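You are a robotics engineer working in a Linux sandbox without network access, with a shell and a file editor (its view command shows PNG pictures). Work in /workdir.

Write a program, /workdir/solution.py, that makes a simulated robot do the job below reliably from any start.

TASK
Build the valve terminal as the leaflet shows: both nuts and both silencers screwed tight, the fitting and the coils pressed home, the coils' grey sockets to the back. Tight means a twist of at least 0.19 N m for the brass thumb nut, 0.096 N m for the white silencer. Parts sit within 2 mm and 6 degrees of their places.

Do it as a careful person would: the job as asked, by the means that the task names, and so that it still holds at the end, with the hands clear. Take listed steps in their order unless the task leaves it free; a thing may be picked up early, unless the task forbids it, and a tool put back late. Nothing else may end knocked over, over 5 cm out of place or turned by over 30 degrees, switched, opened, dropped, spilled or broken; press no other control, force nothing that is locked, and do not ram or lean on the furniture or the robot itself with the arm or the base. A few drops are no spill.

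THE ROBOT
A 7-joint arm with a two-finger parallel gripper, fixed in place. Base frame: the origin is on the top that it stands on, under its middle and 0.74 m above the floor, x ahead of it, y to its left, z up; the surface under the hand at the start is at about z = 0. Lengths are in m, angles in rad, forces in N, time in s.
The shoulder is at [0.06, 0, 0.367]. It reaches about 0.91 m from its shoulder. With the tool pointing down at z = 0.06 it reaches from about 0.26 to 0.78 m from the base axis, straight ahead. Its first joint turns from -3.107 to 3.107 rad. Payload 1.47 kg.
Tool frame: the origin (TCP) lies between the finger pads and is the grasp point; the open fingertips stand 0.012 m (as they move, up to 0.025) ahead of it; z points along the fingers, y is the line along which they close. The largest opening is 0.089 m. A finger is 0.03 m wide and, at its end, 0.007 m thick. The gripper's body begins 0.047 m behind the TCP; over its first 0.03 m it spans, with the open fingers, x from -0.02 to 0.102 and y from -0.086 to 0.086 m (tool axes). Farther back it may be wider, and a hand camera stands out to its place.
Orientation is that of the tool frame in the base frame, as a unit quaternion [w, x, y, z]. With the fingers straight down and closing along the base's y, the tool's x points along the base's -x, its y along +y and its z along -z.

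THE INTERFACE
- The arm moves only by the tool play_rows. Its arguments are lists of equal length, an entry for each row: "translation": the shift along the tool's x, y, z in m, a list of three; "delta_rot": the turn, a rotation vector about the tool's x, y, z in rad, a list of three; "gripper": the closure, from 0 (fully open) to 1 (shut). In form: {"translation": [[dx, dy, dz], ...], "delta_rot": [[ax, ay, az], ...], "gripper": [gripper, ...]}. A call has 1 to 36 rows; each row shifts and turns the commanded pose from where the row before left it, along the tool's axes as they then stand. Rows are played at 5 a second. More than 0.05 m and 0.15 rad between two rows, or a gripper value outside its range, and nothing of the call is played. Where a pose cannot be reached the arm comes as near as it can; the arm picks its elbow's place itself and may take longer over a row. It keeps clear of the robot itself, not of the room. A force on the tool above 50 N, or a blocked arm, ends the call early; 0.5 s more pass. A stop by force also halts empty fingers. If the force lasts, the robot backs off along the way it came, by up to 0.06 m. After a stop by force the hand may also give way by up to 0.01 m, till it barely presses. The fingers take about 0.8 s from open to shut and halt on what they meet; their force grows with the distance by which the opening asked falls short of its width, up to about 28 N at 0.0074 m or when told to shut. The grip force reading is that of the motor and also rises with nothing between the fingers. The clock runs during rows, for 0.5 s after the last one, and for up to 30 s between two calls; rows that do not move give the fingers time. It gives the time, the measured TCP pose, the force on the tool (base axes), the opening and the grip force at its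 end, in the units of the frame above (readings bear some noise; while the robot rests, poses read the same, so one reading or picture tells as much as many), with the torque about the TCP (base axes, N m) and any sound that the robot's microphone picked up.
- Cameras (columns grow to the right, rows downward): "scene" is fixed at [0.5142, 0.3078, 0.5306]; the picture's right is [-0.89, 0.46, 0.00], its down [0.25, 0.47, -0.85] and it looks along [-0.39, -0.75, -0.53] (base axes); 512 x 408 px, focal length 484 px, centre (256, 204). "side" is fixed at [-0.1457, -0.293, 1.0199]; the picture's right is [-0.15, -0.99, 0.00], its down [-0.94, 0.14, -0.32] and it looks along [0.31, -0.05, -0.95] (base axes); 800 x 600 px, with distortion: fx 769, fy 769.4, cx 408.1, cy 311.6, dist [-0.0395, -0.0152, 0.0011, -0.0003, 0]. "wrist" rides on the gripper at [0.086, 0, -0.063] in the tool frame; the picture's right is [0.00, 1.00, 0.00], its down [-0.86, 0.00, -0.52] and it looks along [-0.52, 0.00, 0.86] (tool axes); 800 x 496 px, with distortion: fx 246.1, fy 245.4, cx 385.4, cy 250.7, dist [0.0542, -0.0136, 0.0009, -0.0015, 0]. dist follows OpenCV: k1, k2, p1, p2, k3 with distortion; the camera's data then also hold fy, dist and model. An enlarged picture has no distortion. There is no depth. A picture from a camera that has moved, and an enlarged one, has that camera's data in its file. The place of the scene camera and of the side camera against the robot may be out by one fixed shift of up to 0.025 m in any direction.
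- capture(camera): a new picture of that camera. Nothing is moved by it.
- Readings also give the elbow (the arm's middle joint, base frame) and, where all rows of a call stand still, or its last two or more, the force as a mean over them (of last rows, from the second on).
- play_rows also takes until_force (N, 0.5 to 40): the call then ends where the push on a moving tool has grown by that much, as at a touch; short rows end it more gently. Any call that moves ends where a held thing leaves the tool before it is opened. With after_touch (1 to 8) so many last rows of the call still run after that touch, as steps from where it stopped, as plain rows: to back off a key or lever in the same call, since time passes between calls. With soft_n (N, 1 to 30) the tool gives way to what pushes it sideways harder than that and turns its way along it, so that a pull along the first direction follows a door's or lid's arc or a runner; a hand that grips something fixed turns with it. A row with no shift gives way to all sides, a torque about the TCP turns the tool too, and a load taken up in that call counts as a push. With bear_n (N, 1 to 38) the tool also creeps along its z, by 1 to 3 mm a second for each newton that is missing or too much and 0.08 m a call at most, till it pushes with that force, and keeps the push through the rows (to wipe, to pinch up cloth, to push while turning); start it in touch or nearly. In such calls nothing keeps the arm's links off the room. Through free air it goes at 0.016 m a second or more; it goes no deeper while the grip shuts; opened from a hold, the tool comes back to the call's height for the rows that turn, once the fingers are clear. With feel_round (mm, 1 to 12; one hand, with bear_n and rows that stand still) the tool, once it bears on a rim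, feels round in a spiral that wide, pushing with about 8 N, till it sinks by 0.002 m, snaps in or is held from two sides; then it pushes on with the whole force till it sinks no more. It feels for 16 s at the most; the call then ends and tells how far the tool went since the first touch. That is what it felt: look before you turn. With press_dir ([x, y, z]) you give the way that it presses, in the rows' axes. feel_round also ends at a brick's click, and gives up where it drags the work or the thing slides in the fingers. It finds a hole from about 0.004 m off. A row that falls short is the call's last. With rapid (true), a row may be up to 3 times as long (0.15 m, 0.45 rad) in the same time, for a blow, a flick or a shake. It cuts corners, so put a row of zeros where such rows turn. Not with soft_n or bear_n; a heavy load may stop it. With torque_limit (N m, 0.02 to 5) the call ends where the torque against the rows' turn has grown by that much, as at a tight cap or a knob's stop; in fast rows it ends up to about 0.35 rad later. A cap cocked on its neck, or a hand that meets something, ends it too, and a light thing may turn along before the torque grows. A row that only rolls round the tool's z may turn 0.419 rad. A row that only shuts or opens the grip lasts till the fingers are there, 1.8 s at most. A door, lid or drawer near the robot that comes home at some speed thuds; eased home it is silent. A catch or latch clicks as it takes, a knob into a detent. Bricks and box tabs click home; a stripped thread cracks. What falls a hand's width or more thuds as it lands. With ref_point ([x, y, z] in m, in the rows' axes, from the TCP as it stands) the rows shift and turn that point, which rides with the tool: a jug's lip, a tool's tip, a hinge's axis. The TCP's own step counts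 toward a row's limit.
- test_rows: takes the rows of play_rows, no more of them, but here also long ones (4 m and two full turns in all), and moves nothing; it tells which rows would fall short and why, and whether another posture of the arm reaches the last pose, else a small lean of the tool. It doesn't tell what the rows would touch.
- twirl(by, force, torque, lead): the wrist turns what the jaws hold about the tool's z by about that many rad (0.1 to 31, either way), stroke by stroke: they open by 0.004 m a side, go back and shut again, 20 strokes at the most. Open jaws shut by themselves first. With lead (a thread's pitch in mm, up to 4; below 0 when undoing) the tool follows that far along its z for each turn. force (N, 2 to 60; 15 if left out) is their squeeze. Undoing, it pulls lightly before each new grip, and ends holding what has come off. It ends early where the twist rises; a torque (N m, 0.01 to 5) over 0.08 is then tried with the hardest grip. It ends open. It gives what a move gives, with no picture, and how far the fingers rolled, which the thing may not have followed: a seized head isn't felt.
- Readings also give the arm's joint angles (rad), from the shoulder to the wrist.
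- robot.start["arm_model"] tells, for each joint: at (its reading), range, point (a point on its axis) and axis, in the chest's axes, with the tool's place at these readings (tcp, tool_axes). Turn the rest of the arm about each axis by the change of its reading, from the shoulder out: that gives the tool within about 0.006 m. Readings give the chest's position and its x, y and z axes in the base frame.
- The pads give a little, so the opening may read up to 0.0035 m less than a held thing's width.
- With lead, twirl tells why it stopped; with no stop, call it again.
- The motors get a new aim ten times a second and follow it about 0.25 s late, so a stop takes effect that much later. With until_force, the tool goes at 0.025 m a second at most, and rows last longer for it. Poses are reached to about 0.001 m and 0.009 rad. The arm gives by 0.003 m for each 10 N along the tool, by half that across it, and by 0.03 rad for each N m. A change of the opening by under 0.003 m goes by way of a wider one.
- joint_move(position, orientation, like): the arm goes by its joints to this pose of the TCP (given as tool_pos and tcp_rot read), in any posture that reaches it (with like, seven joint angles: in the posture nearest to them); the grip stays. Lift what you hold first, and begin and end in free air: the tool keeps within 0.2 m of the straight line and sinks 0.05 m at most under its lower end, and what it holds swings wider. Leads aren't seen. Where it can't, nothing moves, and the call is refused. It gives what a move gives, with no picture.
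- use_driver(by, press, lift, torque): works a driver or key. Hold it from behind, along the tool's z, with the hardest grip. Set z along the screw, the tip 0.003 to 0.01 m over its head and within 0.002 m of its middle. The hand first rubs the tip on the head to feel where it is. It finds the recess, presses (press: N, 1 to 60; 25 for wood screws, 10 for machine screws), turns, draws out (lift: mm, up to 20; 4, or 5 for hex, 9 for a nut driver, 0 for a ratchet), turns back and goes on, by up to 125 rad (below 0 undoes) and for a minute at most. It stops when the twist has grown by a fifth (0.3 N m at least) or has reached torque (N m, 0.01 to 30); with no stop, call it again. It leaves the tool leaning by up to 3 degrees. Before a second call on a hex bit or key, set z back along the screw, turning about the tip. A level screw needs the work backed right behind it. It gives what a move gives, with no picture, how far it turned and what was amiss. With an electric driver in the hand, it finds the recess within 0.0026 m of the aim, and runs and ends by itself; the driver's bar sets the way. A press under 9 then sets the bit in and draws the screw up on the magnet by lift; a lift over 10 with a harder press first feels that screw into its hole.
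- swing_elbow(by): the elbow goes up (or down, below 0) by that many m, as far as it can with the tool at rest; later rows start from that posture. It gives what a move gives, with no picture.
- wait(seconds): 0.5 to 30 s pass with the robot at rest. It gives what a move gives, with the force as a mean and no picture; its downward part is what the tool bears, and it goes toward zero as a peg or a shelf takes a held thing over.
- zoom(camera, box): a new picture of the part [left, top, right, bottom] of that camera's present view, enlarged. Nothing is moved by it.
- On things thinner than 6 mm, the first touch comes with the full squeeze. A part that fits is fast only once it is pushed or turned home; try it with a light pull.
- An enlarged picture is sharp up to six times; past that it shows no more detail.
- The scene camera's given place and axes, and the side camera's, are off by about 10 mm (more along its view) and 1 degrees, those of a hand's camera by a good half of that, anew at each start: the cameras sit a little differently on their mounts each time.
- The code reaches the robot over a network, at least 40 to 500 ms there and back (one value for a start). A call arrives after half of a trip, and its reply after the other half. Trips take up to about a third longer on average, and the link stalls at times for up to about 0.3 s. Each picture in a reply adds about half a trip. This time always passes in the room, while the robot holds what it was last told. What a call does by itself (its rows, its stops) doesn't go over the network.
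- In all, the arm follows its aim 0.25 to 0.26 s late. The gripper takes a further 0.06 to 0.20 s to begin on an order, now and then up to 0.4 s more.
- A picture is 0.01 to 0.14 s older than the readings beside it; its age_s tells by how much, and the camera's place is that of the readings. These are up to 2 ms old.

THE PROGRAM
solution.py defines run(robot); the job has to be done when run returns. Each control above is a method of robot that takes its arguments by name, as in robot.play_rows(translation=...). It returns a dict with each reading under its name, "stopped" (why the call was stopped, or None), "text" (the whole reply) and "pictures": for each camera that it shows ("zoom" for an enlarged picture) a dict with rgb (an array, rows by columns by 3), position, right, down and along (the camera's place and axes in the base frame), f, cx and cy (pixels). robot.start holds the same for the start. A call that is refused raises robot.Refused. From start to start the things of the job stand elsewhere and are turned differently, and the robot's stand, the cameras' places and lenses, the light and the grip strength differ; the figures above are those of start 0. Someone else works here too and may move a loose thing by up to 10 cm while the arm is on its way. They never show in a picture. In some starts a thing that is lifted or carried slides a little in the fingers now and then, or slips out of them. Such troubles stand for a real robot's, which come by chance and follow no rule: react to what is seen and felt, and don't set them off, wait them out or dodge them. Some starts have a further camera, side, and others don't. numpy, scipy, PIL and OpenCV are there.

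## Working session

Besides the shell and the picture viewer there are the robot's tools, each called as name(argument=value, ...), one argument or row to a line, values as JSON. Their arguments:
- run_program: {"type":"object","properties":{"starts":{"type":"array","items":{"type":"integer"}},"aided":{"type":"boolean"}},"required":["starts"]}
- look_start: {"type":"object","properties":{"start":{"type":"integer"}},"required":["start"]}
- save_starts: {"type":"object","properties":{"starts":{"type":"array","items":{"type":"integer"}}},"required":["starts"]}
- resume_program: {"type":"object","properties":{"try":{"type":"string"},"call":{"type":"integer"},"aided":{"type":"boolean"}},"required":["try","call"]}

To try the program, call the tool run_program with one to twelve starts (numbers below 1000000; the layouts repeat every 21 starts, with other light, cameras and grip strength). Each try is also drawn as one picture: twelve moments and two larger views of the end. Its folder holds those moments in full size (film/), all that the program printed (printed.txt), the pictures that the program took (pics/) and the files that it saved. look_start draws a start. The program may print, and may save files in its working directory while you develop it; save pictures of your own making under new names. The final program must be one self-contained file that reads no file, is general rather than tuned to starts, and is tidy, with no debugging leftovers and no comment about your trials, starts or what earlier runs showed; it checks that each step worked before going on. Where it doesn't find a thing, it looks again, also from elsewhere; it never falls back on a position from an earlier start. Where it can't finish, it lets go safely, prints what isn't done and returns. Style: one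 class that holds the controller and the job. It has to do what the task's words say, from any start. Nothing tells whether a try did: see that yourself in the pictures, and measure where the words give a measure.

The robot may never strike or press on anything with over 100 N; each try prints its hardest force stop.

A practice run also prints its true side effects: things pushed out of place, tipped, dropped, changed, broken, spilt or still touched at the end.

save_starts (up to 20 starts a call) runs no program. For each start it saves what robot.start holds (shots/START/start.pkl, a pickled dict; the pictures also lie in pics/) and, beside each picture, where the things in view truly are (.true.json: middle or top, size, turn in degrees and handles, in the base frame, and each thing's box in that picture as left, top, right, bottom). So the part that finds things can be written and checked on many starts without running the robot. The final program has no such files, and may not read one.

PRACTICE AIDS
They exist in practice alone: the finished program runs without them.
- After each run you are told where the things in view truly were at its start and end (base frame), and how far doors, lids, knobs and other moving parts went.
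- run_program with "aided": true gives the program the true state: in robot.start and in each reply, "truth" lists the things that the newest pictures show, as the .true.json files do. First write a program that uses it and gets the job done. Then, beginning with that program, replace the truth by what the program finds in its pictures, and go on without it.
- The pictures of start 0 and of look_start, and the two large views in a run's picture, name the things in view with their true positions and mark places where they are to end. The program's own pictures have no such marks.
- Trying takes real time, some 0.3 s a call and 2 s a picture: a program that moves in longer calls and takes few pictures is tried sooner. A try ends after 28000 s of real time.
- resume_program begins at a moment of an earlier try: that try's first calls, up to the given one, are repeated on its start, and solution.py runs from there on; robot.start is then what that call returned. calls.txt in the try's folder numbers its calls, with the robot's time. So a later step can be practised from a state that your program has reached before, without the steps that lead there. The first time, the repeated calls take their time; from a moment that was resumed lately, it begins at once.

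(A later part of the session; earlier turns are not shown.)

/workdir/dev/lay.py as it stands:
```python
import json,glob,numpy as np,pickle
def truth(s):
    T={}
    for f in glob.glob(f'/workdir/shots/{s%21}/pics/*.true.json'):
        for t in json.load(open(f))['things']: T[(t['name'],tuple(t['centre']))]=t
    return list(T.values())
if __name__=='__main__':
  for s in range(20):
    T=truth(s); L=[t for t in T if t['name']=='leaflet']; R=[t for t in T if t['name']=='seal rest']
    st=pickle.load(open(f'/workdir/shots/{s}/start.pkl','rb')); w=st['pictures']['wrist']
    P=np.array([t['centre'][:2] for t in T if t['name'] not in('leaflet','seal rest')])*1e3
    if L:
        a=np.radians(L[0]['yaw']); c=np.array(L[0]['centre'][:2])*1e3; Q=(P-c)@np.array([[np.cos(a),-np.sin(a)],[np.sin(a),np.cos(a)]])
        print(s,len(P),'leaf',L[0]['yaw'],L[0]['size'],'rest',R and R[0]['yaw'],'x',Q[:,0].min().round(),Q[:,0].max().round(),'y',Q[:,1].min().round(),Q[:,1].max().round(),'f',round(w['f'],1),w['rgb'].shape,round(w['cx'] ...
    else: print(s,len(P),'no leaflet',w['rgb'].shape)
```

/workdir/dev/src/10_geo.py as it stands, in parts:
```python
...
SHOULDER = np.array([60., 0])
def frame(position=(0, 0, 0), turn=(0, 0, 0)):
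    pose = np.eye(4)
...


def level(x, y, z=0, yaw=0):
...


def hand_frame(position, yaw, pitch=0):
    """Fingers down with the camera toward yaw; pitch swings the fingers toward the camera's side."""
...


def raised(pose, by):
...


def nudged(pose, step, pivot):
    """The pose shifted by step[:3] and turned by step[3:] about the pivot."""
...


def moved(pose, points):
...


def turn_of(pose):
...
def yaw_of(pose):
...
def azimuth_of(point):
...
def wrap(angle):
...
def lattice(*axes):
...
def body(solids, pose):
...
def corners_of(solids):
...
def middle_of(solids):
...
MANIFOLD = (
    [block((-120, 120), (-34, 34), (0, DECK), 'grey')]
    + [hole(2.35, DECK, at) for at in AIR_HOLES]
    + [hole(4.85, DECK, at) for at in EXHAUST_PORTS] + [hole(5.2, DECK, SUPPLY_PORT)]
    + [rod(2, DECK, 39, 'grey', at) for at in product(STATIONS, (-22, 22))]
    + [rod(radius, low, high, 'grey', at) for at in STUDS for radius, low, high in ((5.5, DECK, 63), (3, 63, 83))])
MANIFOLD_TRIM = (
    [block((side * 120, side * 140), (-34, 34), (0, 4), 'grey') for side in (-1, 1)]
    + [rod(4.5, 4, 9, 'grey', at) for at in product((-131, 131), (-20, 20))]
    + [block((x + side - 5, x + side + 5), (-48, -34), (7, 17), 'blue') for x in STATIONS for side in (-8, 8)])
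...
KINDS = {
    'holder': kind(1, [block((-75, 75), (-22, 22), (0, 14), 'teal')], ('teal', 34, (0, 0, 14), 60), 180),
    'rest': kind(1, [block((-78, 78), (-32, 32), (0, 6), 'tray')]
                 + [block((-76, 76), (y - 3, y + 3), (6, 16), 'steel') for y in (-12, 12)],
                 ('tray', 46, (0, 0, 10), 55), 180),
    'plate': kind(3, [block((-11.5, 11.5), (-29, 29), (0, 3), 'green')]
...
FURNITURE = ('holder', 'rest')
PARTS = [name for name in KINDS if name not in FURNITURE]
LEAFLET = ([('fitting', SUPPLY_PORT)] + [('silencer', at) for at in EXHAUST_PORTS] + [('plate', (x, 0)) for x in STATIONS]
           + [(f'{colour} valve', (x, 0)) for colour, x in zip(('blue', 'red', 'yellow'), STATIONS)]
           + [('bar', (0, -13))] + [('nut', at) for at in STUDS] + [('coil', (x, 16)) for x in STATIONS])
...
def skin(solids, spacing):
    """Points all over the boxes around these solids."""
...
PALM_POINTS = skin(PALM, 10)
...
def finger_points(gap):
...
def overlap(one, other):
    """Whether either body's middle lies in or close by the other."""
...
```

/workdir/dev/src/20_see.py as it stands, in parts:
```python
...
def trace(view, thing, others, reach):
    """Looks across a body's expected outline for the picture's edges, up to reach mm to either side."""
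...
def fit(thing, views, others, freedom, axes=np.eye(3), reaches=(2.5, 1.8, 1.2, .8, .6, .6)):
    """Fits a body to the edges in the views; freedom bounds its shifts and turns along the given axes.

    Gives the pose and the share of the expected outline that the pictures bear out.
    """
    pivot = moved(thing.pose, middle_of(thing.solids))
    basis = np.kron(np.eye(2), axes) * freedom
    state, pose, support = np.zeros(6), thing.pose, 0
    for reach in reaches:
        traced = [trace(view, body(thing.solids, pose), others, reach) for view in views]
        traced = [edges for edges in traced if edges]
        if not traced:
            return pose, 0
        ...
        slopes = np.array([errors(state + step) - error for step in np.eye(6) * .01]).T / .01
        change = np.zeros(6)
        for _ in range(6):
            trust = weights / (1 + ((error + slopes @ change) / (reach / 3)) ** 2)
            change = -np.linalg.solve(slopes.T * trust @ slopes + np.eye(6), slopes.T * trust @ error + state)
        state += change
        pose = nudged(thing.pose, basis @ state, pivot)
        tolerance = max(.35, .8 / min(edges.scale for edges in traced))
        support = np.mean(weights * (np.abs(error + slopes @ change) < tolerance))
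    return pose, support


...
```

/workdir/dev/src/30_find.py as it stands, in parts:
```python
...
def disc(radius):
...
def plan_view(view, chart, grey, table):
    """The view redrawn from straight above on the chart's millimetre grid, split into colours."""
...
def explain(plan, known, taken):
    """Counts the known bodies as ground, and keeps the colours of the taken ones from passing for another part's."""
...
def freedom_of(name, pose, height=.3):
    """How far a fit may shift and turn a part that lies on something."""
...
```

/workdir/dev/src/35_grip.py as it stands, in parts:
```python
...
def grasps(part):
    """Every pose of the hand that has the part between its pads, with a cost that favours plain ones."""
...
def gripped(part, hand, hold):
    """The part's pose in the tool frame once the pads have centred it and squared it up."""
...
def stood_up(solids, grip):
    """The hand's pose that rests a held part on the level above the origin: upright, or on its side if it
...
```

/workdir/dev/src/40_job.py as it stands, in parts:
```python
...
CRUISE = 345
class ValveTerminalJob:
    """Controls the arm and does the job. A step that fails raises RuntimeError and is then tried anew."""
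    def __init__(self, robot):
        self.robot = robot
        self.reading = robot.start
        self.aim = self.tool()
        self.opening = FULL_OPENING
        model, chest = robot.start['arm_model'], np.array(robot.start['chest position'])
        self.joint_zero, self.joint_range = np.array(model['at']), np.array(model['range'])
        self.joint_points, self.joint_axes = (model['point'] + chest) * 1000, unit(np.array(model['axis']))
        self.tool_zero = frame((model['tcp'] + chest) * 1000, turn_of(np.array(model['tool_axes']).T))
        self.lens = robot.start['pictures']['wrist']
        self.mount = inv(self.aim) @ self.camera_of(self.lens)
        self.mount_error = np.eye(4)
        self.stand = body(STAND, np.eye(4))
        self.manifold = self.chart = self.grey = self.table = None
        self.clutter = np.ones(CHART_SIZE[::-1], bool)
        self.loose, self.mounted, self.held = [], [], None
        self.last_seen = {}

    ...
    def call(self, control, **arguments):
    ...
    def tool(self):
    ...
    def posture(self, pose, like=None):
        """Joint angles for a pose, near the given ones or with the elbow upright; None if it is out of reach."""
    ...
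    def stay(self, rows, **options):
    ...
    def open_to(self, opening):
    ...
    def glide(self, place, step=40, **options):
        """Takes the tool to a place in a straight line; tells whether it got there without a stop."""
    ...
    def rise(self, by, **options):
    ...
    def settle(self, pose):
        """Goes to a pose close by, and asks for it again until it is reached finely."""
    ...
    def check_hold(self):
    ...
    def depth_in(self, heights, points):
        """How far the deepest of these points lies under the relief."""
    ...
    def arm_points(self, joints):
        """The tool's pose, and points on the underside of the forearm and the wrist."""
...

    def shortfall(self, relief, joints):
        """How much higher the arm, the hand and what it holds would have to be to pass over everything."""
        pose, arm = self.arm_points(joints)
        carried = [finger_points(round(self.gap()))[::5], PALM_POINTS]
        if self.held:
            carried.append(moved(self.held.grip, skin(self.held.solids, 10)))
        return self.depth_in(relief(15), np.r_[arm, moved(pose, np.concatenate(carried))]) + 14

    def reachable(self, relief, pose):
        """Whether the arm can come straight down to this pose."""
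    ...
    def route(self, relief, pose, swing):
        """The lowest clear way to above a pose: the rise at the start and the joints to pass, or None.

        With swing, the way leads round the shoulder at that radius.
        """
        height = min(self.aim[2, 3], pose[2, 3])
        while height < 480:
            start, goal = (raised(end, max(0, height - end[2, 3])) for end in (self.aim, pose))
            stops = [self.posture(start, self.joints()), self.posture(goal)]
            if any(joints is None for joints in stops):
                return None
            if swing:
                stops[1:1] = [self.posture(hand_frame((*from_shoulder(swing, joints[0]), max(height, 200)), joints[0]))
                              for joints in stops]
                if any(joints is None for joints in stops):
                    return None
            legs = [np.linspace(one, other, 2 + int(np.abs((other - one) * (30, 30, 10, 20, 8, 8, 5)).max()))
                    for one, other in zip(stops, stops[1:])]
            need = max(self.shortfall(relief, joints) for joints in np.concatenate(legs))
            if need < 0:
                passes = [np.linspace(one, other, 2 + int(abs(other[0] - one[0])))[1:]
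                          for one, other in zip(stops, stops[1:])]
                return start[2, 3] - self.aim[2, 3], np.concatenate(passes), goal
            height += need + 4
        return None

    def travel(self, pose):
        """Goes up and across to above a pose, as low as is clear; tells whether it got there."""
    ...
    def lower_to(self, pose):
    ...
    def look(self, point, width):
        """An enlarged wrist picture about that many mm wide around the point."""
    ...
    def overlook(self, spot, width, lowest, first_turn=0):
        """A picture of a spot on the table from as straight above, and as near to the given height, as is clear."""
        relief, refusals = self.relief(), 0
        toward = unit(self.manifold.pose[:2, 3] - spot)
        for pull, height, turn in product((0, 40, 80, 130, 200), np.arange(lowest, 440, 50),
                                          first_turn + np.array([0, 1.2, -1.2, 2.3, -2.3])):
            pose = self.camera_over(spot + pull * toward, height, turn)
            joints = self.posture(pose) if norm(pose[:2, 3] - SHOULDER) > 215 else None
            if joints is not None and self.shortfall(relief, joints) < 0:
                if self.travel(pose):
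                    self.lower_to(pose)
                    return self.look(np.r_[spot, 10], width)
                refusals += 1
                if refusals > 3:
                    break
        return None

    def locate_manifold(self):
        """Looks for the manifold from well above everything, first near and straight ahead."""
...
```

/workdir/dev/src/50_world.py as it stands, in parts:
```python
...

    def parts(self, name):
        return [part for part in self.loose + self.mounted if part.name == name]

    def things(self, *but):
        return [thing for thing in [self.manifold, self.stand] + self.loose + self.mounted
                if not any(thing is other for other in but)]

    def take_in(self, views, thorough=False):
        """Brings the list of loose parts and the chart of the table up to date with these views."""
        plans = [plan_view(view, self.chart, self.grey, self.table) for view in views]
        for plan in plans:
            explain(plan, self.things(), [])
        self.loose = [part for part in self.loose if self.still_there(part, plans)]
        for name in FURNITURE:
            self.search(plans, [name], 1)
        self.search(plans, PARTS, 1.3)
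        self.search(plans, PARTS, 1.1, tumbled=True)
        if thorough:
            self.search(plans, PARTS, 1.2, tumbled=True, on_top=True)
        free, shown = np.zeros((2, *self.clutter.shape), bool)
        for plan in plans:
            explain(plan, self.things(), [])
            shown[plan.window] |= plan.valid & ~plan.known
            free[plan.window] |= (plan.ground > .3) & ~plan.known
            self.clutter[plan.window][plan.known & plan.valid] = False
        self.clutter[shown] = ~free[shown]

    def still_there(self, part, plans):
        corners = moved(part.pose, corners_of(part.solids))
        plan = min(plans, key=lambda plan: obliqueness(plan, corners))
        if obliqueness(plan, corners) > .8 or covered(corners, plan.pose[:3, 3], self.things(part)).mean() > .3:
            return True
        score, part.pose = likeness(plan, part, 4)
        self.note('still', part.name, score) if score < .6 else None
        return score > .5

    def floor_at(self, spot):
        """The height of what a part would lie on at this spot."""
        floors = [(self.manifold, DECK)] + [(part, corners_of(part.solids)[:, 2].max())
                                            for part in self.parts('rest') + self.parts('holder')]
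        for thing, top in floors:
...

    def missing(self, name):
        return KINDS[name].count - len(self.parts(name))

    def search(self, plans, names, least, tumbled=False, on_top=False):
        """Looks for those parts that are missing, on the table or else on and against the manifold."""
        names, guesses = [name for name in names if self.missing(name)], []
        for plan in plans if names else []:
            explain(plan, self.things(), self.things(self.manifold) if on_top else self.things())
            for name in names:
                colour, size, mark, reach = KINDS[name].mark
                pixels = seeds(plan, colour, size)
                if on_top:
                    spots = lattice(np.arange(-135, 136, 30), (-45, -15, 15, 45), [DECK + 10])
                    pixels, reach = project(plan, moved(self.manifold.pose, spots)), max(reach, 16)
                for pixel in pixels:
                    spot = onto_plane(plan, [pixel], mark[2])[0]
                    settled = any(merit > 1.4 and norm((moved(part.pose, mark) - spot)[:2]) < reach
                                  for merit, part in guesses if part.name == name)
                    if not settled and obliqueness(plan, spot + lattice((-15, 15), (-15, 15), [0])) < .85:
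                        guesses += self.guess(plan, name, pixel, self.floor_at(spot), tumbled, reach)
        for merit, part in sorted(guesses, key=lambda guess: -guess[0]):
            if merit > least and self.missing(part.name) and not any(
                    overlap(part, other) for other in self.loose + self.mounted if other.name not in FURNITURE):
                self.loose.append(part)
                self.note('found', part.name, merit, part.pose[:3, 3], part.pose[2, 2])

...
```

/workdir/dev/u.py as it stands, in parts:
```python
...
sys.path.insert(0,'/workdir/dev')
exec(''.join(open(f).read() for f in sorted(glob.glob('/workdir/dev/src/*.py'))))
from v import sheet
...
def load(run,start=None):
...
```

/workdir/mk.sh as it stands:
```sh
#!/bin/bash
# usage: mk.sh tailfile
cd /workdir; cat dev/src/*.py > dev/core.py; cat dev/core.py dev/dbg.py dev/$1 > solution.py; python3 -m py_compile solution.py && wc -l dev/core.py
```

```bash
cd /workdir; python3 - <<'E'
p='dev/src/20_see.py'; s=open(p).read()
s=s.replace('''    Gives the pose and the share of the expected outline that the pictures bear out.
''','''    Gives the pose and the share of the expected outline that the least convincing picture bears out.
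''')
s=s.replace('''        support = np.mean(weights * (np.abs(error + slopes @ change) < tolerance))
''','''        borne = weights * (np.abs(error + slopes @ change) < tolerance)
        support = min(map(np.mean, np.split(borne, np.cumsum([len(edges.points) for edges in traced])[:-1])))
''')
open(p,'w').write(s)
p='dev/src/50_world.py'; s=open(p).read()
a=s.index("    def parts("); b=s.index("    def still_there")
s=s[:a]+'''    def parts(self, name):
        return [part for part in self.loose + self.mounted if part.name == name]

    def missing(self, name):
        return KINDS[name].count - len(self.parts(name)) - bool(self.held and self.held.name == name)

    def things(self, *but):
        return [thing for thing in [self.manifold, self.stand] + self.loose + self.mounted
                if not any(thing is other for other in but)]

    def forget(self, part):
        self.loose = [other for other in self.loose if other is not part]
        self.last_seen[part.name] = part.pose[:2, 3]

    def survey(self):
        """Looks over the whole table."""
        spots = [(-375, -140), (-375, 140), (-125, 140), (-125, -140), (125, -140), (125, 140), (375, 140), (375, -140)]
        views = [self.overlook(moved(self.manifold.pose, (*spot, 0))[:2], 660, CRUISE + 60) for spot in spots]
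        self.take_in([view for view in views if view], sure=1.35)

    def unexplained(self):
        """The small patches on the table that belong to nothing known."""
        clutter = cv2.morphologyEx(np.uint8(self.clutter), cv2.MORPH_OPEN, disc(2))
        _, _, sizes, middles = cv2.connectedComponentsWithStats(clutter)
        return [moved(inv(self.chart), (*middle, 0))[:2] for middle, area in zip(middles, sizes[:, 4])
                if 40 < area < 12000 and (np.abs(middle - CHART_ORIGIN) < (560, 330)).all()]

    def take_in(self, views, sure=1.2, thorough=False):
        """Brings the list of loose parts and the chart of the table up to date with these views."""
        plans = [plan_view(view, self.chart, self.grey, self.table) for view in views]
        for plan in plans:
            self.note('view', view=plan.source)
            explain(plan, self.things(), [])
        for part in self.loose:
            if plans and not self.still_there(part, plans):
                self.forget(part)
        self.search(plans, FURNITURE, 1)
        self.search(plans, PARTS, max(sure, 1.3))
        self.search(plans, PARTS, sure, tumbled=True)
        if thorough:
            self.search(plans, PARTS, sure, tumbled=True, on_top=True)
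        free, shown = np.zeros((2, *self.clutter.shape), bool)
        for plan in plans:
            explain(plan, self.things(), [])
            shown[plan.window] |= plan.valid & ~plan.known
            free[plan.window] |= (plan.ground > .3) & ~plan.known
            self.clutter[plan.window][plan.known & plan.valid] = False
        self.clutter[shown] = ~free[shown]

'''+s[b:]
s=s.replace('''    def missing(self, name):
        return KINDS[name].count - len(self.parts(name))

''','')
s=s.replace('''                    overlap(part, other) for other in self.loose + self.mounted if other.name not in FURNITURE):''','''                    overlap(part, other) for other in self.loose + self.mounted
                    if (other.name in FURNITURE) == (part.name in FURNITURE)):''')
s+='''
    def find(self, name):
        """A loose part of this sort, freshly seen from above, and that view."""
        places = self.places_to_look(name)
        for _ in range(30):
            known = [part for part in self.loose if part.name == name]
            if known:
                part = min(known, key=self.distance_from_manifold)
                view = self.inspect(part)
                if view:
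                    return part, view
            else:
                place = next(places, None)
                if place is None:
                    break
                view = self.overlook(*place)
                self.take_in([view] if view else [], sure=1.15, thorough=True)
        raise LookupError(f'no {name} was found')

    def places_to_look(self, name):
        """Where a part was last, what is unexplained, and after a new survey these and the manifold from two sides."""
        for turn in (0, 1.6):
            if name in self.last_seen:
                yield self.last_seen[name], 400, 300, turn
            start = self.last_seen.get(name, self.manifold.pose[:2, 3])
            for spot in sorted(self.unexplained(), key=lambda spot: norm(spot - start))[:6]:
                yield spot, 300, 220, turn
            for x in (-80, 80):
                yield moved(self.manifold.pose, (x, 0, 0))[:2], 320, 240, turn
            if not turn:
                self.survey()
                yield self.manifold.pose[:2, 3], 500, 350, -1.6

    def distance_from_manifold(self, part):
        return norm(np.maximum(np.abs(moved(inv(self.manifold.pose), part.pose[:3, 3]))[:2] - (140, 34), 0))

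    def inspect(self, part):
        """Looks at a part from close above and refines its pose; forgets it if it is not what lies there."""
        view = self.overlook(moved(part.pose, middle_of(part.solids))[:2], 290, 200)
        if view is None:
            raise RuntimeError(f'the {part.name} could not be viewed')
        self.take_in([view])
        if any(part is other for other in self.loose):
            part.pose, support = fit(part, [view], self.things(part), freedom_of(part.name, part.pose, 1))
            self.note('inspect', part.name, part.pose[:3, 3], support)
            if support > .35:
                return view
            self.forget(part)
            self.take_in([view], thorough=True)
        return None
'''
open(p,'w').write(s)
E
cat > dev/src/60_work.py <<'E'

    # Planning

    def hand_fits(self, fingers_relief, palm_relief, hand, width, room, margin):
        """Whether the hand has room at this pose, both open and shut on a part."""
        return (self.depth_in(palm_relief(6), moved(hand, PALM_POINTS)) < -3
                and all(self.depth_in(fingers_relief(margin), moved(hand, finger_points(round(gap)))) < -.4
                        for gap in (width + 2 * room, width)))

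    def seating(self, relief, name, at, grip, width):
        """The best seat pose for a part held like this and the room that the fingers have to open there, or None."""
        kind, options = KINDS[name], []
        for yaw in np.arange(0, 2 * np.pi - .01, kind.period or np.pi / 8):
            seat = level(*at, kind.seated, yaw)
            hand = raised(self.manifold.pose @ seat @ inv(grip), 3.5)
            twist = abs(wrap(yaw_of(hand) - azimuth_of(hand[:3, 3])))
            options += [(cost + twist, seat, hand, room, margin) for cost, room, margin in LEEWAYS]
        for _, seat, hand, room, margin in sorted(options, key=lambda option: option[0]):
            if self.hand_fits(relief, relief, hand, width, room, margin) and self.reachable(relief, hand):
                return seat, room
        return None

    def plan(self, part, at, *ignored):
        """The best grasp of a part, or None. A direct one can take it to its seat, the others to a free spot."""
        kind, around, whole = KINDS[part.name], self.relief(part, *ignored), self.relief(*ignored)
        if at and not any(self.seating(around, part.name, at, inv(grasp.hand), grasp.hold.width)
                          for _, grasp in grasps(Record(name=part.name, pose=np.eye(4)))
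                          if grasp.hand[2, 2] < -.999 and not grasp.side):
            return None
        options, beyond = [], set()
        for cost, grasp in grasps(part):
            plain = grasp.hand[2, 2] * part.pose[2, 2] < -.999 and abs(grasp.side) <= (0 if kind.torque else 6)
            cost += 6 * sum(norm(grasp.hand[:3, :3] - hand[:3, :3]) < .7 and norm(grasp.hand - hand) < 20
                            for hand in self.failed_grasps)
            options += [(cost + extra + 10 * (not direct), grasp, direct, room, margin)
                        for direct in {False, bool(at and plain)} for extra, room, margin in LEEWAYS]
        for cost, grasp, direct, room, margin in sorted(options, key=lambda option: option[0]):
            bearing, width = grasp.hand[:3, :3].tobytes(), grasp.hold.width
            if bearing in beyond or not self.hand_fits(around, whole, grasp.hand, width, room, margin):
                continue
            grip = gripped(part, grasp.hand, grasp.hold)
            if not direct and sag(stood_up(part.solids, grip), round(width)) > (8 if part.name == 'plate' else 0):
                continue
            if not self.reachable(whole, grasp.hand):
                beyond.add(bearing)
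            elif not direct or self.seating(around, part.name, at, grip, width):
                self.note('plan', part.name, cost, 'direct' if direct else 'staged', 'pitch', np.degrees(np.arcsin(grasp.hand[2, 0])), 'side', grasp.side, 'room', room, 'width', width)
                return Record(direct=direct, room=room, **vars(grasp))
        return None

    def free_spot(self):
        """The hand's pose for setting what it holds down on open table, within easy reach."""
        relief, held = self.relief(), self.held
        rested = stood_up(held.solids, held.grip)
        rested = raised(rested, max(0, sag(rested, round(held.hold.width))))
        space = cv2.distanceTransform(np.uint8(relief(1) == 0), cv2.DIST_L2, 3)
        size, options = np.ptp(corners_of(held.solids), axis=0)[:2].max() / 2, []
        for x, y in lattice(np.arange(-400, 401, 25), np.arange(-275, 151, 25)):
            spot = moved(self.manifold.pose, (x, y, 0))
            room = space[CHART_ORIGIN[1] + y, CHART_ORIGIN[0] + x] - size
            if room > 15:
                cost = (max(0, abs(norm(spot[:2] - SHOULDER) - 440) - 70) + 2 * max(0, 60 - room)
                        + .15 * np.hypot(x, y) + .15 * norm(spot[:2] - self.aim[:2, 3]))
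                options += [(cost + 25 * abs(turn), level(*spot, azimuth_of(spot) + turn) @ rested)
                            for turn in (0, .8, -.8, 1.6, -1.6)]
        for _, hand in sorted(options, key=lambda option: option[0])[:400]:
            if self.hand_fits(relief, relief, raised(hand, 1.5), held.hold.width, 7, 3) and self.reachable(relief, hand):
                return hand
        raise RuntimeError('there is no free spot on the table')

    # Handling

    def pick(self, part, grasp, overview):
        """Looks again from just above the part, shuts the fingers on it and notes how it sits in them."""
        hold, kind = grasp.hold, KINDS[part.name]
        self.failed_grasps.append(grasp.hand)
        self.open_to(hold.width + 2 * grasp.room)
        top = moved(part.pose, corners_of(part.solids))[:, 2].max()
        hover = raised(grasp.hand, top + 5 + sag(grasp.hand, round(self.opening)))
        if not self.travel(hover):
            raise RuntimeError(f'the {part.name} could not be reached that way')
        self.lower_to(hover)
        self.settle(hover)
        point = moved(part.pose, hold.point)
        view = self.look(moved(part.pose, middle_of(part.solids)), 90 + np.ptp(corners_of(part.solids)))
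        pose, support = fit(part, [overview, view], self.things(part), freedom_of(part.name, part.pose, 2))
        self.note('near', part.name, (pose - part.pose)[:3, 3], support, view=view, pose=pose, name=part.name)
        if support < .3:
            raise RuntimeError(f'the {part.name} is not where it was')
        spin = turn_of(pose @ inv(part.pose))[2] if kind.period or pose[2, 2] ** 2 < .9 else 0
        hand = nudged(grasp.hand, np.r_[moved(pose, hold.point) - point, 0, 0, spin], point)
        part.pose = pose
        self.settle(raised(hand, hover[2, 3] - hand[2, 3]))
        self.lower_to(raised(hand, 1.5))
        self.settle(hand)
        grip = gripped(part, self.tool(), hold)
        self.open_to(0)
        if not -4 < self.gap() - hold.width < 2:
            self.open_to(hold.width + 2 * grasp.room)
            raise RuntimeError(f'the fingers did not shut properly on the {part.name}')
        self.forget(part)
        self.held = Record(name=part.name, solids=part.solids, grip=grip, seen=grip, hold=hold, gap=self.gap())
        self.held.seen, self.held.support = self.see_held(self.look(point, 240))
        self.failed_grasps.pop()

    def see_held(self, view):
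        """How the picture shows the part in the fingers, and how well."""
        held, best = self.held, None
        for drop, lean in ((0, 0), (4, 0), (8, 0), (2, .15), (2, -.15), (6, .3), (6, -.3)):
            guess = nudged(held.seen, np.array([0, 0, drop, 0, lean, 0]), moved(held.seen, held.hold.point))
            pose, support = fit(body(held.solids, view.hand @ guess), [view], [], (3, .5, 3, .01, .08, .01),
                                view.hand[:3, :3])
            if best is None or support > best[1] + .03:
                best = inv(view.hand) @ pose, support
            if best[1] > .85 * vars(held).get('support', 0):
                break
        self.note('held', held.name, moved(best[0] @ inv(held.seen), moved(held.seen, held.hold.point)) - moved(held.seen, held.hold.point), turn_of(best[0] @ inv(held.seen)) * 57.3, best[1], view=view, pose=view.hand @ best[0], name=held.name)
        return best

    def follow_slip(self, view):
        """Updates the grip if the part has slid in the fingers since it was last seen."""
        held = self.held
        seen, _ = self.see_held(view)
        corners = corners_of(held.solids)
        if norm(moved(seen, corners) - moved(held.seen, corners), axis=1).max() > 1.2:
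            self.note('SLIP')
            held.grip, held.seen = seen @ inv(held.seen) @ held.grip, seen

    def release(self, room):
        held, self.held = self.held, None
        self.last_seen[held.name] = self.tool()[:2, 3]
        self.open_to(held.hold.width + 2 * room)

    def set_down(self):
        """Stands what the hand holds on a free spot."""
        held = self.held
        if not self.travel(raised(self.free_spot(), 15)):
            raise RuntimeError('the free spot could not be reached')
        self.follow_slip(self.look(moved(self.tool() @ held.grip, held.hold.point), 240))
        rested = stood_up(held.solids, held.grip)
        drop = max(0, sag(rested, round(held.hold.width)))
        hand = level(*(self.aim - level(0, 0, 0, yaw_of(self.aim)) @ rested)[:2, 3], drop, yaw_of(self.aim)) @ rested
        self.settle(raised(hand, self.aim[2, 3] - hand[2, 3]))
        self.lower_to(raised(hand, 5))
        self.rise(-9, step=1, until_force=2.5)
        pose = self.tool() @ held.grip
        self.note('set down', held.name, pose[:3, 3], pose[2, 2], drop)
        self.release(7)
        pose = raised(pose, -moved(pose, corners_of(held.solids))[:, 2].min())
        self.loose.append(Record(name=held.name, solids=held.solids, pose=pose))

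    def move_aside(self, part):
        view = self.inspect(part)
        grasp = self.plan(part, None) if view else None
        if grasp:
            self.pick(part, grasp, view)
            self.set_down()

    def fetch(self, name, at):
        """Takes a part in a grip that suits its seat, setting it down between and moving others aside if need be."""
        for _ in range(6):
            part, view = self.find(name)
            others = [other for other in self.loose if other is not part and other.name not in FURNITURE]
            blocker = next((other for other in others if overlap(other, self.manifold)), None)
            grasp = None if blocker else self.plan(part, at)
            if grasp:
                self.pick(part, grasp, view)
                if grasp.direct:
                    return
                self.set_down()
                continue
            near = [other for other in others
                    if norm((other.pose - part.pose)[:2, 3]) < 130 or self.distance_from_manifold(other) < 50]
            blocker = blocker or next((other for other in near if self.plan(part, at, other)), None)
            if blocker is None:
                break
            self.move_aside(blocker)
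        raise RuntimeError(f'no way was found to take the {name}')

    def line_up(self, seat):
        """Brings the held part just above its seat, by a picture of both. Gives the seat's pose as seen."""
        held, kind = self.held, KINDS[self.held.name]
        lift = kind.entry - kind.seated
        hover = raised(self.manifold.pose @ seat @ inv(held.grip), lift + 8)
        if norm((self.aim - hover)[:2, 3]) > 8 and not self.travel(hover):
            raise RuntimeError('the seat could not be reached')
        self.glide(hover[:3, 3], step=4, until_force=6)
        self.settle(self.aim)
        view = self.look(moved(self.manifold.pose @ seat, (0, 0, lift + 8)), 240)
        self.follow_slip(view)
        grip = held.grip
        if grip[2, 2] > -.996 or (kind.torque and (abs(grip[0, 3]) > 1.5 or grip[2, 2] > -.9992)):
            raise RuntimeError(f'the {held.name} has slid askew in the fingers')
        others = self.things(self.manifold) + [body(held.solids, view.hand @ grip)]
        pose, support = fit(self.manifold, [view], others, (1, 1, 1, .001, .001, .003), reaches=(1.8, 1.2, .8, .6))
        self.note('seat', (inv(self.manifold.pose) @ pose @ seat - seat)[:3, 3], turn_of(inv(self.manifold.pose) @ pose) * 1e3, support, view=view, pose=pose, name='manifold')
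        seen = (pose if support > .3 else self.manifold.pose) @ seat
        self.settle(raised(seen @ inv(grip), lift + 1.5))
        return seen

    def insert(self, seat):
        """Starts the held part into its seat. Gives the hand's pose for when the part will be home."""
        kind = KINDS[self.held.name]
        for _ in range(3):
            home = self.line_up(seat) @ inv(self.held.grip)
            rim = home[2, 3] + kind.entry - kind.seated
            self.rise(-7, step=.7, until_force=kind.push)
            self.note('depth', rim - self.tool()[2, 3], (self.tool() - home)[:2, 3])
            if rim - self.tool()[2, 3] < 1.7:
                self.stay(5, bear_n=kind.push + 1, feel_round=3)
                self.aim = self.tool()
                self.check_hold()
                self.note('FELT', rim - self.tool()[2, 3], (self.tool() - home)[:2, 3])
            if rim - self.tool()[2, 3] >= 1.7:
                return home
            self.rise(rim + 8 - self.aim[2, 3])
        raise RuntimeError(f'the {self.held.name} would not go into its seat')

    def push_home(self, home, force):
        self.glide(self.aim[:3, 3] + UP * (home[2, 3] - 1 - force / 3 - self.aim[2, 3]), step=1.3, until_force=force)
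        self.note('pushed', self.tool()[2, 3] - home[2, 3], 'snap' in self.reading['text'])

    def screw(self, home, torque):
        """Turns a started part down until the wrist feels the torque at the height where the part is home."""
        reached = 0
        for _ in range(9):
            left = self.tool()[2, 3] - home[2, 3]
            asked = torque * (1.12 if reached else 1 if left > -.5 else .9)
            reply = self.call('twirl', by=1.2 if reached else float(np.clip(2 * np.pi * left + 7, 3, 31)),
                              lead=1, torque=asked, force=20)
            self.aim, self.opening = self.tool(), self.gap()
            left = self.tool()[2, 3] - home[2, 3]
            self.note('twirl', asked, left, (self.tool() - home)[:2, 3], reply['text'].split('\n')[12:])
            if reached:
                return
            if 'nothing' in reply['text']:
                break
            reached = 'torque asked for' in reply['text'] and left < 2
            self.settle(hand_frame(home[:3, 3] + UP * max(left, -.6), yaw_of(self.aim)))
        raise RuntimeError('the thread did not come tight')

    def seated_error(self, name, seat):
        """Rises and looks at a seat: how far the part is from its place there, or None if it is not there."""
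        self.rise(35)
        view = self.look(moved(self.manifold.pose @ seat, middle_of(KINDS[name].solids)), 240)
        part = body(KINDS[name].solids, self.manifold.pose @ seat)
        manifold, _ = fit(self.manifold, [view], self.things(self.manifold) + [part], (1, 1, 1, .001, .001, .003),
                          reaches=(1.8, 1.2, .8, .6))
        spin = .03 if KINDS[name].period else 1e-4
        pose, support = max((fit(body(part.solids, raised(manifold @ seat, by)), [view], self.things(self.manifold),
                                 (.3, .3, 3, .02, .02, spin)) for by in (0, 3, 7)), key=lambda result: result[1])
        error = inv(manifold @ seat) @ pose
        self.note('VERIFY', name, error[:3, 3], turn_of(error) * 57.3, support, view=view, pose=pose, name=name)
        return norm(error[:3, 3]) if support > .3 else None

    def mount_part(self, name, at):
        kind = KINDS[name]
        self.fetch(name, at)
        seating = self.seating(self.relief(), name, at, self.held.grip, self.held.hold.width)
        if seating is None:
            raise RuntimeError(f'there is no room to put the {name} on')
        seat, room = seating
        home = self.insert(seat)
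        if kind.torque:
            self.held = None
            self.screw(home, kind.torque)
        else:
            self.push_home(home, 25 if kind.snaps else kind.push)
            self.release(room)
        self.seated_error(name, seat)
        self.mounted.append(Record(name=name, solids=kind.solids, pose=self.manifold.pose @ seat))

    def build(self):
        self.locate_manifold()
        self.survey()
        for name, at in LEAFLET:
            for _ in range(3):
                try:
                    self.mount_part(name, at)
                    break
                except RuntimeError as trouble:
                    self.note('TROUBLE', trouble)
                    print(f'Trying again: {trouble}.')
                    if self.held:
                        self.set_down()
            else:
                raise LookupError(f'the {name} could not be mounted')
        self.rise(100)
E
sed -i 's/        self.last_seen = {}/        self.last_seen, self.failed_grasps = {}, []/' dev/src/40_job.py
cat > dev/dbg.py <<'E'


import pickle, time, traceback
np.set_printoptions(precision=2, suppress=True, linewidth=200)
LOG = []
def _note(self, *words, brief=False, **data):
    if words:
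        line = f"[{self.reading['clock']:.0f}] " + ' '.join(str(round(float(w), 3) if isinstance(w, (float, np.floating)) else w) for w in words)
        with open('full.txt', 'a') as f: print(line, file=f)
        if not brief and words[0] not in ('guess', 'view'):
            with open('trace.txt', 'a') as f: print(line, file=f)
    if data:
        v = data.get('view')
        if v is not None: data['view'] = Record(**{k: (cv2.imencode('.jpg', x, [1, 97])[1] if k == 'rgb' else x) for k, x in vars(v).items() if k in ('rgb', 'focal', 'centre', 'given', 'pose', 'hand')}, gap=self.gap())
        LOG.append(dict(data, tag=words, clock=self.reading['clock'], loose=[(p.name, p.pose) for p in self.loose], mounted=[(p.name, p.pose) for p in self.mounted]))
ValveTerminalJob.note = _note
def _save(job):
    pickle.dump(dict(log=LOG, mount_error=job.mount_error, manifold=job.manifold and job.manifold.pose, grey=job.grey, table=job.table, clutter=np.packbits(job.clutter)), open('log.pkl', 'wb'))
E
cat > dev/t_all.py <<'E'
def run(robot):
    job = ValveTerminalJob(robot); t=time.time()
    try:
        job.build()
    except Exception:
        print(traceback.format_exc()[-500:])
    finally:
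        _save(job); print('real', round(time.time()-t), 'cpu', round(time.process_time()))
E
./mk.sh t_all.py
cat > tmp/p.py <<'E'
exec(open('/workdir/dev/u.py').read())
class R: pass
for s in map(int,sys.argv[1:]):
    w=pickle.load(open(f'/workdir/tmp/w{s}.pkl','rb')); r=R(); r.start=pickle.load(open(f'/workdir/shots/{s}/start.pkl','rb'))
    j=ValveTerminalJob(r); N=[]; j.note=lambda *w,**k:N.append(w)
    j.manifold=body(MANIFOLD+MANIFOLD_TRIM,w['M']); j.chart=level(*CHART_ORIGIN)@inv(w['M']); j.clutter=w['clutter']
    j.loose=[Record(name=n,solids=KINDS[n].solids,pose=p) for n,p in w['loose']]
    for name,at in LEAFLET:
        c=[p for p in j.loose if p.name==name]
        if c:
            part=min(c,key=j.distance_from_manifold); t=time.time(); g=j.plan(part,at); t1=time.time()-t
            out=''
            if g:
                j.forget(part); j.aim=g.hand; j.held=Record(name=name,solids=part.solids,grip=gripped(part,g.hand,g.hold),hold=g.hold); j.reading=dict(j.reading,finger_gap=g.hold.width/1e3); j.reading['joint angles']=j.posture(g.hand)
                if g.direct: seat,room=j.seating(j.relief(),name,at,j.held.grip,g.hold.width); goal=j.manifold.pose@seat@inv(j.held.grip); out=f'seat room {room}'
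                else: goal=j.free_spot(); out=f'spot {moved(inv(w["M"]),goal[:3,3]).round()}'
                t=time.time(); rel=j.relief(); rt=next(((sw,x) for sw in (0,300,215) for x in [j.route(rel,raised(goal,15),sw)] if x),None)
                out+=f' route {rt and (rt[0],round(rt[1][0]),len(rt[1][1]))} {time.time()-t:.1f}s'; j.held=None
            print(s,name,round(norm(part.pose[:2,3]-SHOULDER)),g and [round(float(x),1) if not isinstance(x,str) else x for x in N[-1][2:]],f'{t1:.1f}s',out)
        j.mounted.append(Record(name=name,solids=KINDS[name].solids,pose=j.manifold.pose@level(*at,KINDS[name].seated)))
E
python3 tmp/p.py 11 14
```

```text
1414 dev/core.py
11 fitting 525 [0.0, 'direct', 'pitch', 0.0, 'side', 0.0, 'room', 7.0, 'width', 15.0] 0.7s seat room 7 route (0, 97, 1) 0.1s
11 silencer 439 [0.1, 'direct', 'pitch', 0.0, 'side', 0.0, 'room', 7.0, 'width', 19.7] 0.2s seat room 7 route (0, 125, 1) 0.2s
11 silencer 600 [11.9, 'staged', 'pitch', 16.0, 'side', 0.0, 'room', 7.0, 'width', 19.7] 0.1s spot [ 65. 117.  30.] route (0, 60, 1) 0.1s
11 plate 295 [0.4, 'direct', 'pitch', 0.0, 'side', 0.0, 'room', 7.0, 'width', 58.0] 0.1s seat room 7 route (0, 88, 1) 0.1s
11 plate 271 [0.5, 'direct', 'pitch', 0.0, 'side', 0.0, 'room', 7.0, 'width', 58.0] 0.1s seat room 7 route (0, 87, 1) 0.1s
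11 plate 256 [0.6, 'direct', 'pitch', 0.0, 'side', 0.0, 'room', 7.0, 'width', 58.0] 0.1s seat room 7 route (0, 177, 2) 0.4s
11 blue valve 165 [14.8, 'staged', 'pitch', -25.0, 'side', -6.0, 'room', 7.0, 'width', 58.0] 0.1s spot [  85. -261.   29.] route (0, 125, 1) 0.1s
11 red valve 199 [14.1, 'staged', 'pitch', -33.0, 'side', 0.0, 'room', 7.0, 'width', 23.0] 0.1s spot [  94. -253.   37.] route (0, 48, 1) 0.1s
11 yellow valve 138 [10.8, 'staged', 'pitch', -8.0, 'side', 0.0, 'room', 7.0, 'width', 58.0] 0.1s spot [-56. 132.  33.] route None 0.2s
11 bar 332 [1.0, 'direct', 'pitch', 0.0, 'side', 0.0, 'room', 7.0, 'width', 16.0] 0.2s seat room 4.5 route (0, 107, 1) 0.1s
11 nut 343 [0.0, 'direct', 'pitch', 0.0, 'side', 0.0, 'room', 7.0, 'width', 24.7] 0.2s seat room 7 route (0, 100, 1) 0.1s
11 nut 575 [0.1, 'direct', 'pitch', 0.0, 'side', 0.0, 'room', 7.0, 'width', 24.7] 0.2s seat room 7 route (0, 103, 1) 0.2s
11 coil 556 [0.4, 'direct', 'pitch', 0.0, 'side', 0.0, 'room', 7.0, 'width', 22.6] 0.1s seat room 2.5 route (0, 115, 1) 0.1s
11 coil 632 [0.8, 'direct', 'pitch', 0.0, 'side', 0.0, 'room', 7.0, 'width', 22.6] 0.1s seat room 4.5 route (0, 111, 1) 0.1s
11 coil 514 [0.5, 'direct', 'pitch', 0.0, 'side', 0.0, 'room', 7.0, 'width', 22.6] 0.1s seat room 2.5 route (0, 116, 1) 0.1s
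14 fitting 768 [11.4, 'staged', 'pitch', 16.0, 'side', 0.0, 'room', 7.0, 'width', 15.0] 0.6s spot [21. 96. 37.] route (0, 55, 1) 0.1s
14 silencer 471 [17.3, 'staged', 'pitch', 33.0, 'side', -11.0, 'room', 7.0, 'width', 19.7] 0.1s spot [21. 96. 34.] route (0, 49, 1) 0.0s
14 silencer 649 [0.0, 'direct', 'pitch', 0.0, 'side', 0.0, 'room', 7.0, 'width', 19.7] 0.2s seat room 7 route (0, 71, 1) 0.1s
14 plate 358 [0.6, 'direct', 'pitch', 0.0, 'side', 0.0, 'room', 7.0, 'width', 58.0] 0.1s seat room 7 route (0, 88, 1) 0.1s
14 plate 370 [0.5, 'direct', 'pitch', 0.0, 'side', 0.0, 'room', 7.0, 'width', 58.0] 0.1s seat room 7 route (0, 54, 1) 0.1s
14 plate 389 [0.5, 'direct', 'pitch', 0.0, 'side', 0.0, 'room', 7.0, 'width', 58.0] 0.1s seat room 7 route (0, 86, 2) 0.1s
14 blue valve 212 [10.7, 'staged', 'pitch', -8.0, 'side', 0.0, 'room', 7.0, 'width', 58.0] 0.1s spot [  77. -234.   33.] route (0, 173, 2) 0.2s
14 red valve 215 [4.4, 'direct', 'pitch', 0.0, 'side', 0.0, 'room', 2.5, 'width', 58.0] 0.1s seat room 7 route (0, 216, 1) 0.1s
14 yellow valve 408 [0.4, 'direct', 'pitch', 0.0, 'side', 0.0, 'room', 7.0, 'width', 58.0] 0.1s seat room 7 route (0, 102, 1) 0.1s
14 bar 251 [0.9, 'direct', 'pitch', 0.0, 'side', 0.0, 'room', 7.0, 'width', 16.0] 0.1s seat room 4.5 route (0, 134, 1) 0.1s
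14 nut 432 [0.0, 'direct', 'pitch', 0.0, 'side', 0.0, 'room', 7.0, 'width', 24.7] 0.2s seat room 7 route (0, 109, 1) 0.1s
14 nut 529 [0.0, 'direct', 'pitch', 0.0, 'side', 0.0, 'room', 7.0, 'width', 24.7] 0.2s seat room 7 route (0, 102, 1) 0.1s
14 coil 465 [0.3, 'direct', 'pitch', 0.0, 'side', 0.0, 'room', 7.0, 'width', 22.6] 0.1s seat room 2.5 route (0, 116, 1) 0.1s
14 coil 612 [0.6, 'direct', 'pitch', 0.0, 'side', 0.0, 'room', 7.0, 'width', 22.6] 0.1s seat room 4.5 route (0, 111, 1) 0.1s
14 coil 614 [0.3, 'direct', 'pitch', 0.0, 'side', 0.0, 'room', 7.0, 'width', 22.6] 0.1s seat room 2.5 route (0, 116, 1) 0.1s
```

```bash
cd /workdir; wc -l dev/src/*; grep -c "def " dev/core.py; grep "def " dev/core.py | sort | uniq -d
```

```text
  290 dev/src/10_geo.py
  144 dev/src/20_see.py
  166 dev/src/30_find.py
   48 dev/src/35_grip.py
  324 dev/src/40_job.py
  154 dev/src/50_world.py
  288 dev/src/60_work.py
 1414 total
125
```

```bash
cd /workdir; cat > dev/ed.py <<'E'
import glob
def sub(old,new,count=1):
    hits=[f for f in sorted(glob.glob('/workdir/dev/src/*.py')) if old in open(f).read()]
    n=sum(open(f).read().count(old) for f in hits)
    assert n==count or (count==0 and n), (n,old[:80])
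    for f in hits:
        s=open(f).read().replace(old,new); open(f,'w').write(s)
def redef(name,new):
    """replace a whole def (top-level or method)"""
    import re
    for f in sorted(glob.glob('/workdir/dev/src/*.py')):
        s=open(f).read(); m=re.search(r'^( *)def '+name+r'\(',s,re.M)
        if m:
            ind=len(m.group(1)); rest=s[m.end():]
            e=re.search(r'\n\n+ {0,%d}[^\s]'%ind,rest)
            end=m.end()+(e.start()+1 if e else len(rest))
            open(f,'w').write(s[:m.start()]+new.strip('\n')+'\n'+s[end:] if new.strip() else s[:m.start()]+s[end:].lstrip('\n')); return
    raise KeyError(name)
E
python3 - <<'E'
exec(open('/workdir/dev/ed.py').read())
redef('stood_up','''
def stood_up(solids, grip, head_down):
    """The hand's pose that rests a held part on the level above the origin: upright, or else on its side."""
    pitch = np.arctan2(grip[0, 2], -grip[2, 2])
    hand = hand_frame((0, 0, 0), 0, pitch - head_down * np.sign(pitch) * np.pi / 2)
    corners = moved(hand @ grip, corners_of(solids))
    return frame((*-corners.mean(0)[:2], -corners[:, 2].min())) @ hand
''')
sub('''            if not direct and sag(stood_up(part.solids, grip), round(width)) > (8 if part.name == 'plate' else 0):
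                continue
            if not self.reachable(whole, grasp.hand):''','''            rested = stood_up(part.solids, grip, head_down(part))
            if not direct and (rested[2, 2] > -.5 or sag(rested, round(width)) > (8 if part.name == 'plate' else 0)):
                continue
            if not self.reachable(whole, grasp.hand, width + 2 * room):''')
sub('''def stood_up(solids, grip, head_down):''','''def head_down(part):
    return part.pose[2, 2] < -.7


def stood_up(solids, grip, sideways):''')
sub("pitch - head_down * np","pitch - sideways * np")
sub("stood_up(held.solids, held.grip)","stood_up(held.solids, held.grip, held.head_down)",2)
sub("hold=hold, gap=self.gap())","hold=hold, gap=self.gap(),\n                           head_down=head_down(part), support=0)")
sub("vars(held).get('support', 0)","held.support")
redef('shortfall','''
    def shortfall(self, relief, joints, gap):
        """How much higher the arm, the hand and what it holds would have to be to pass over everything."""
        pose, arm = self.arm_points(joints)
        carried = [finger_points(round(gap))[::5], PALM_POINTS]
        if self.held:
            carried.append(moved(self.held.grip, skin(self.held.solids, 10)))
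        return self.depth_in(relief(15), np.r_[arm, moved(pose, np.concatenate(carried))]) + 14
''')
redef('reachable','''
    def reachable(self, relief, pose, gap):
        """Whether the arm can come straight down to this pose."""
        flange = moved(pose, (0, 0, -150))
        if norm(flange[:2] - SHOULDER) < 165 + 12 * abs(wrap(yaw_of(pose) - azimuth_of(flange))):
            return False
        low = self.posture(pose)
        if low is None or self.depth_in(relief(15), self.arm_points(low)[1]) > 0:
            return False
        postures = (self.posture(raised(pose, z - pose[2, 3]), low) for z in (200, 330))
        return any(joints is not None and self.shortfall(relief, joints, gap) < 0 for joints in postures)
''')
sub("self.shortfall(relief, joints) for","self.shortfall(relief, joints, self.gap()) for")
sub("self.shortfall(relief, joints) < 0:","self.shortfall(relief, joints, self.gap()) < 0:")
sub("and self.reachable(relief, hand):\n                return seat","and self.reachable(relief, hand, width):\n                return seat")
sub("""            if self.hand_fits(relief, relief, raised(hand, 1.5), held.hold.width, 7, 3) and self.reachable(relief, hand):""","""            width = held.hold.width
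            if self.hand_fits(relief, relief, raised(hand, 1.5), width, 7, 3) and self.reachable(relief, hand, width):""")
E
sed -i 's/hold=g.hold);/hold=g.hold,head_down=False);/' tmp/p.py; python3 tmp/p.py 1 3 4 5 11 12 14 16 19 | grep -v "'direct', 'pitch', 0.0, 'side', 0.0, 'room', 7.0.*route (0" | sed "s/'//g"; ./mk.sh t_all.py
```

```text
1 nut 749 [11.4, staged, pitch, 16.0, side, 0.0, room, 7.0, width, 24.7] 0.3s spot [ 21. 121.  34.] route (0, 69, 1) 0.1s
3 silencer 567 [4.1, direct, pitch, 0.0, side, 0.0, room, 2.5, width, 19.7] 0.3s seat room 7 route (0, 100, 1) 0.1s
3 silencer 543 [18.7, staged, pitch, 0.0, side, -11.0, room, 2.5, width, 19.7] 0.7s spot [-42. 133.  37.] route (0, 78, 1) 0.0s
3 bar 210 [11.3, staged, pitch, -8.0, side, 0.0, room, 7.0, width, 16.0] 0.1s spot [ -22. -200.   28.] route (0, 22, 1) 0.1s
3 nut 725 [10.7, staged, pitch, 8.0, side, 0.0, room, 7.0, width, 24.7] 0.4s spot [  97. -125.   35.] route (0, 36, 1) 0.1s
3 coil 778 [17.2, staged, pitch, 33.0, side, 6.0, room, 4.5, width, 22.6] 0.2s spot [  85. -127.   33.] route (0, 90, 1) 0.1s
4 fitting 587 None 1.2s 
4 coil 777 [12.5, staged, pitch, 25.0, side, 0.0, room, 7.0, width, 22.6] 0.2s spot [  43. -151.   37.] route (0, 78, 1) 0.1s
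5 fitting 121 [12.2, staged, pitch, -25.0, side, 0.0, room, 7.0, width, 15.0] 0.4s spot [-109. -124.   36.] route (0, 172, 1) 0.2s
5 plate 591 None 0.4s 
5 plate 591 None 0.5s 
5 plate 591 None 0.6s 
5 bar 480 [2.4, direct, pitch, 0.0, side, 0.0, room, 4.5, width, 16.0] 0.6s seat room 4.5 route (0, 107, 1) 0.1s
5 nut 186 [10.7, staged, pitch, -8.0, side, 0.0, room, 7.0, width, 24.7] 0.3s spot [ 73. 127.  35.] route (0, 201, 2) 0.3s
11 silencer 600 None 0.2s 
11 blue valve 165 [14.8, staged, pitch, -25.0, side, -6.0, room, 7.0, width, 58.0] 0.1s spot [  85. -261.   29.] route (0, 125, 1) 0.1s
11 red valve 199 [14.1, staged, pitch, -33.0, side, 0.0, room, 7.0, width, 23.0] 0.2s spot [  94. -253.   37.] route (0, 48, 1) 0.1s
11 yellow valve 138 [11.5, staged, pitch, -16.0, side, 0.0, room, 7.0, width, 58.0] 0.1s spot [-54. 134.  33.] route (0, 208, 1) 0.2s
12 plate 195 [11.0, staged, pitch, -8.0, side, 0.0, room, 7.0, width, 58.0] 0.2s spot [ -22. -200.   23.] route (0, 202, 1) 0.3s
12 plate 158 [11.8, staged, pitch, -16.0, side, 0.0, room, 7.0, width, 58.0] 0.2s spot [ -20. -201.   25.] route (0, 207, 1) 0.3s
12 nut 728 [10.7, staged, pitch, 8.0, side, 0.0, room, 7.0, width, 24.7] 0.6s spot [ 23. 123.  35.] route (0, 18, 1) 0.1s
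12 nut 754 [10.7, staged, pitch, 8.0, side, 0.0, room, 7.0, width, 24.7] 0.7s spot [  97. -175.   35.] route (0, 47, 1) 0.1s
12 coil 519 None 0.2s 
12 coil 519 None 0.2s 
12 coil 519 None 0.2s 
14 fitting 768 [11.4, staged, pitch, 16.0, side, 0.0, room, 7.0, width, 15.0] 0.8s spot [21. 96. 37.] route (0, 55, 1) 0.2s
14 silencer 471 None 0.2s 
14 silencer 471 None 0.1s 
14 blue valve 212 [10.7, staged, pitch, -8.0, side, 0.0, room, 7.0, width, 58.0] 0.2s spot [  77. -234.   33.] route (0, 173, 2) 0.2s
14 red valve 215 [4.4, direct, pitch, 0.0, side, 0.0, room, 2.5, width, 58.0] 0.2s seat room 7 route (0, 216, 1) 0.2s
16 silencer 577 None 4.6s 
16 plate 149 [18.8, staged, pitch, -25.0, side, 11.0, room, 7.0, width, 23.0] 0.2s spot [ 50. 125.  30.] route (0, 29, 1) 0.1s
16 plate 142 [18.7, staged, pitch, -25.0, side, 11.0, room, 7.0, width, 23.0] 0.3s spot [ 50. 125.  30.] route (0, 161, 1) 0.2s
16 plate 154 [18.8, staged, pitch, -25.0, side, 11.0, room, 7.0, width, 23.0] 0.2s spot [ 50. 125.  30.] route (0, 156, 2) 0.1s
16 bar 368 None 0.3s 
16 nut 506 None 5.4s 
19 silencer 745 [10.7, staged, pitch, 8.0, side, 0.0, room, 7.0, width, 19.7] 0.7s spot [ 122. -125.   37.] route (0, 41, 1) 0.1s
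19 silencer 758 [11.4, staged, pitch, 16.0, side, 0.0, room, 7.0, width, 19.7] 0.6s spot [ 144. -125.   36.] route (0, 34, 1) 0.1s
19 yellow valve 153 [11.6, staged, pitch, -16.0, side, 0.0, room, 7.0, width, 58.0] 0.2s spot [  30. -192.   33.] route (0, 204, 2) 0.2s
19 bar 453 [4.8, direct, pitch, 0.0, side, -6.0, room, 7.0, width, 16.0] 0.2s seat room 2.5 route (0, 110, 1) 0.1s
19 nut 742 [10.7, staged, pitch, 8.0, side, 0.0, room, 7.0, width, 24.7] 0.6s spot [ 147. -125.   35.] route (0, 33, 1) 0.1s
19 coil 467 [3.0, direct, pitch, 0.0, side, -6.0, room, 7.0, width, 22.6] 0.1s seat room 7 route (0, 116, 1) 0.1s
1421 dev/core.py
```

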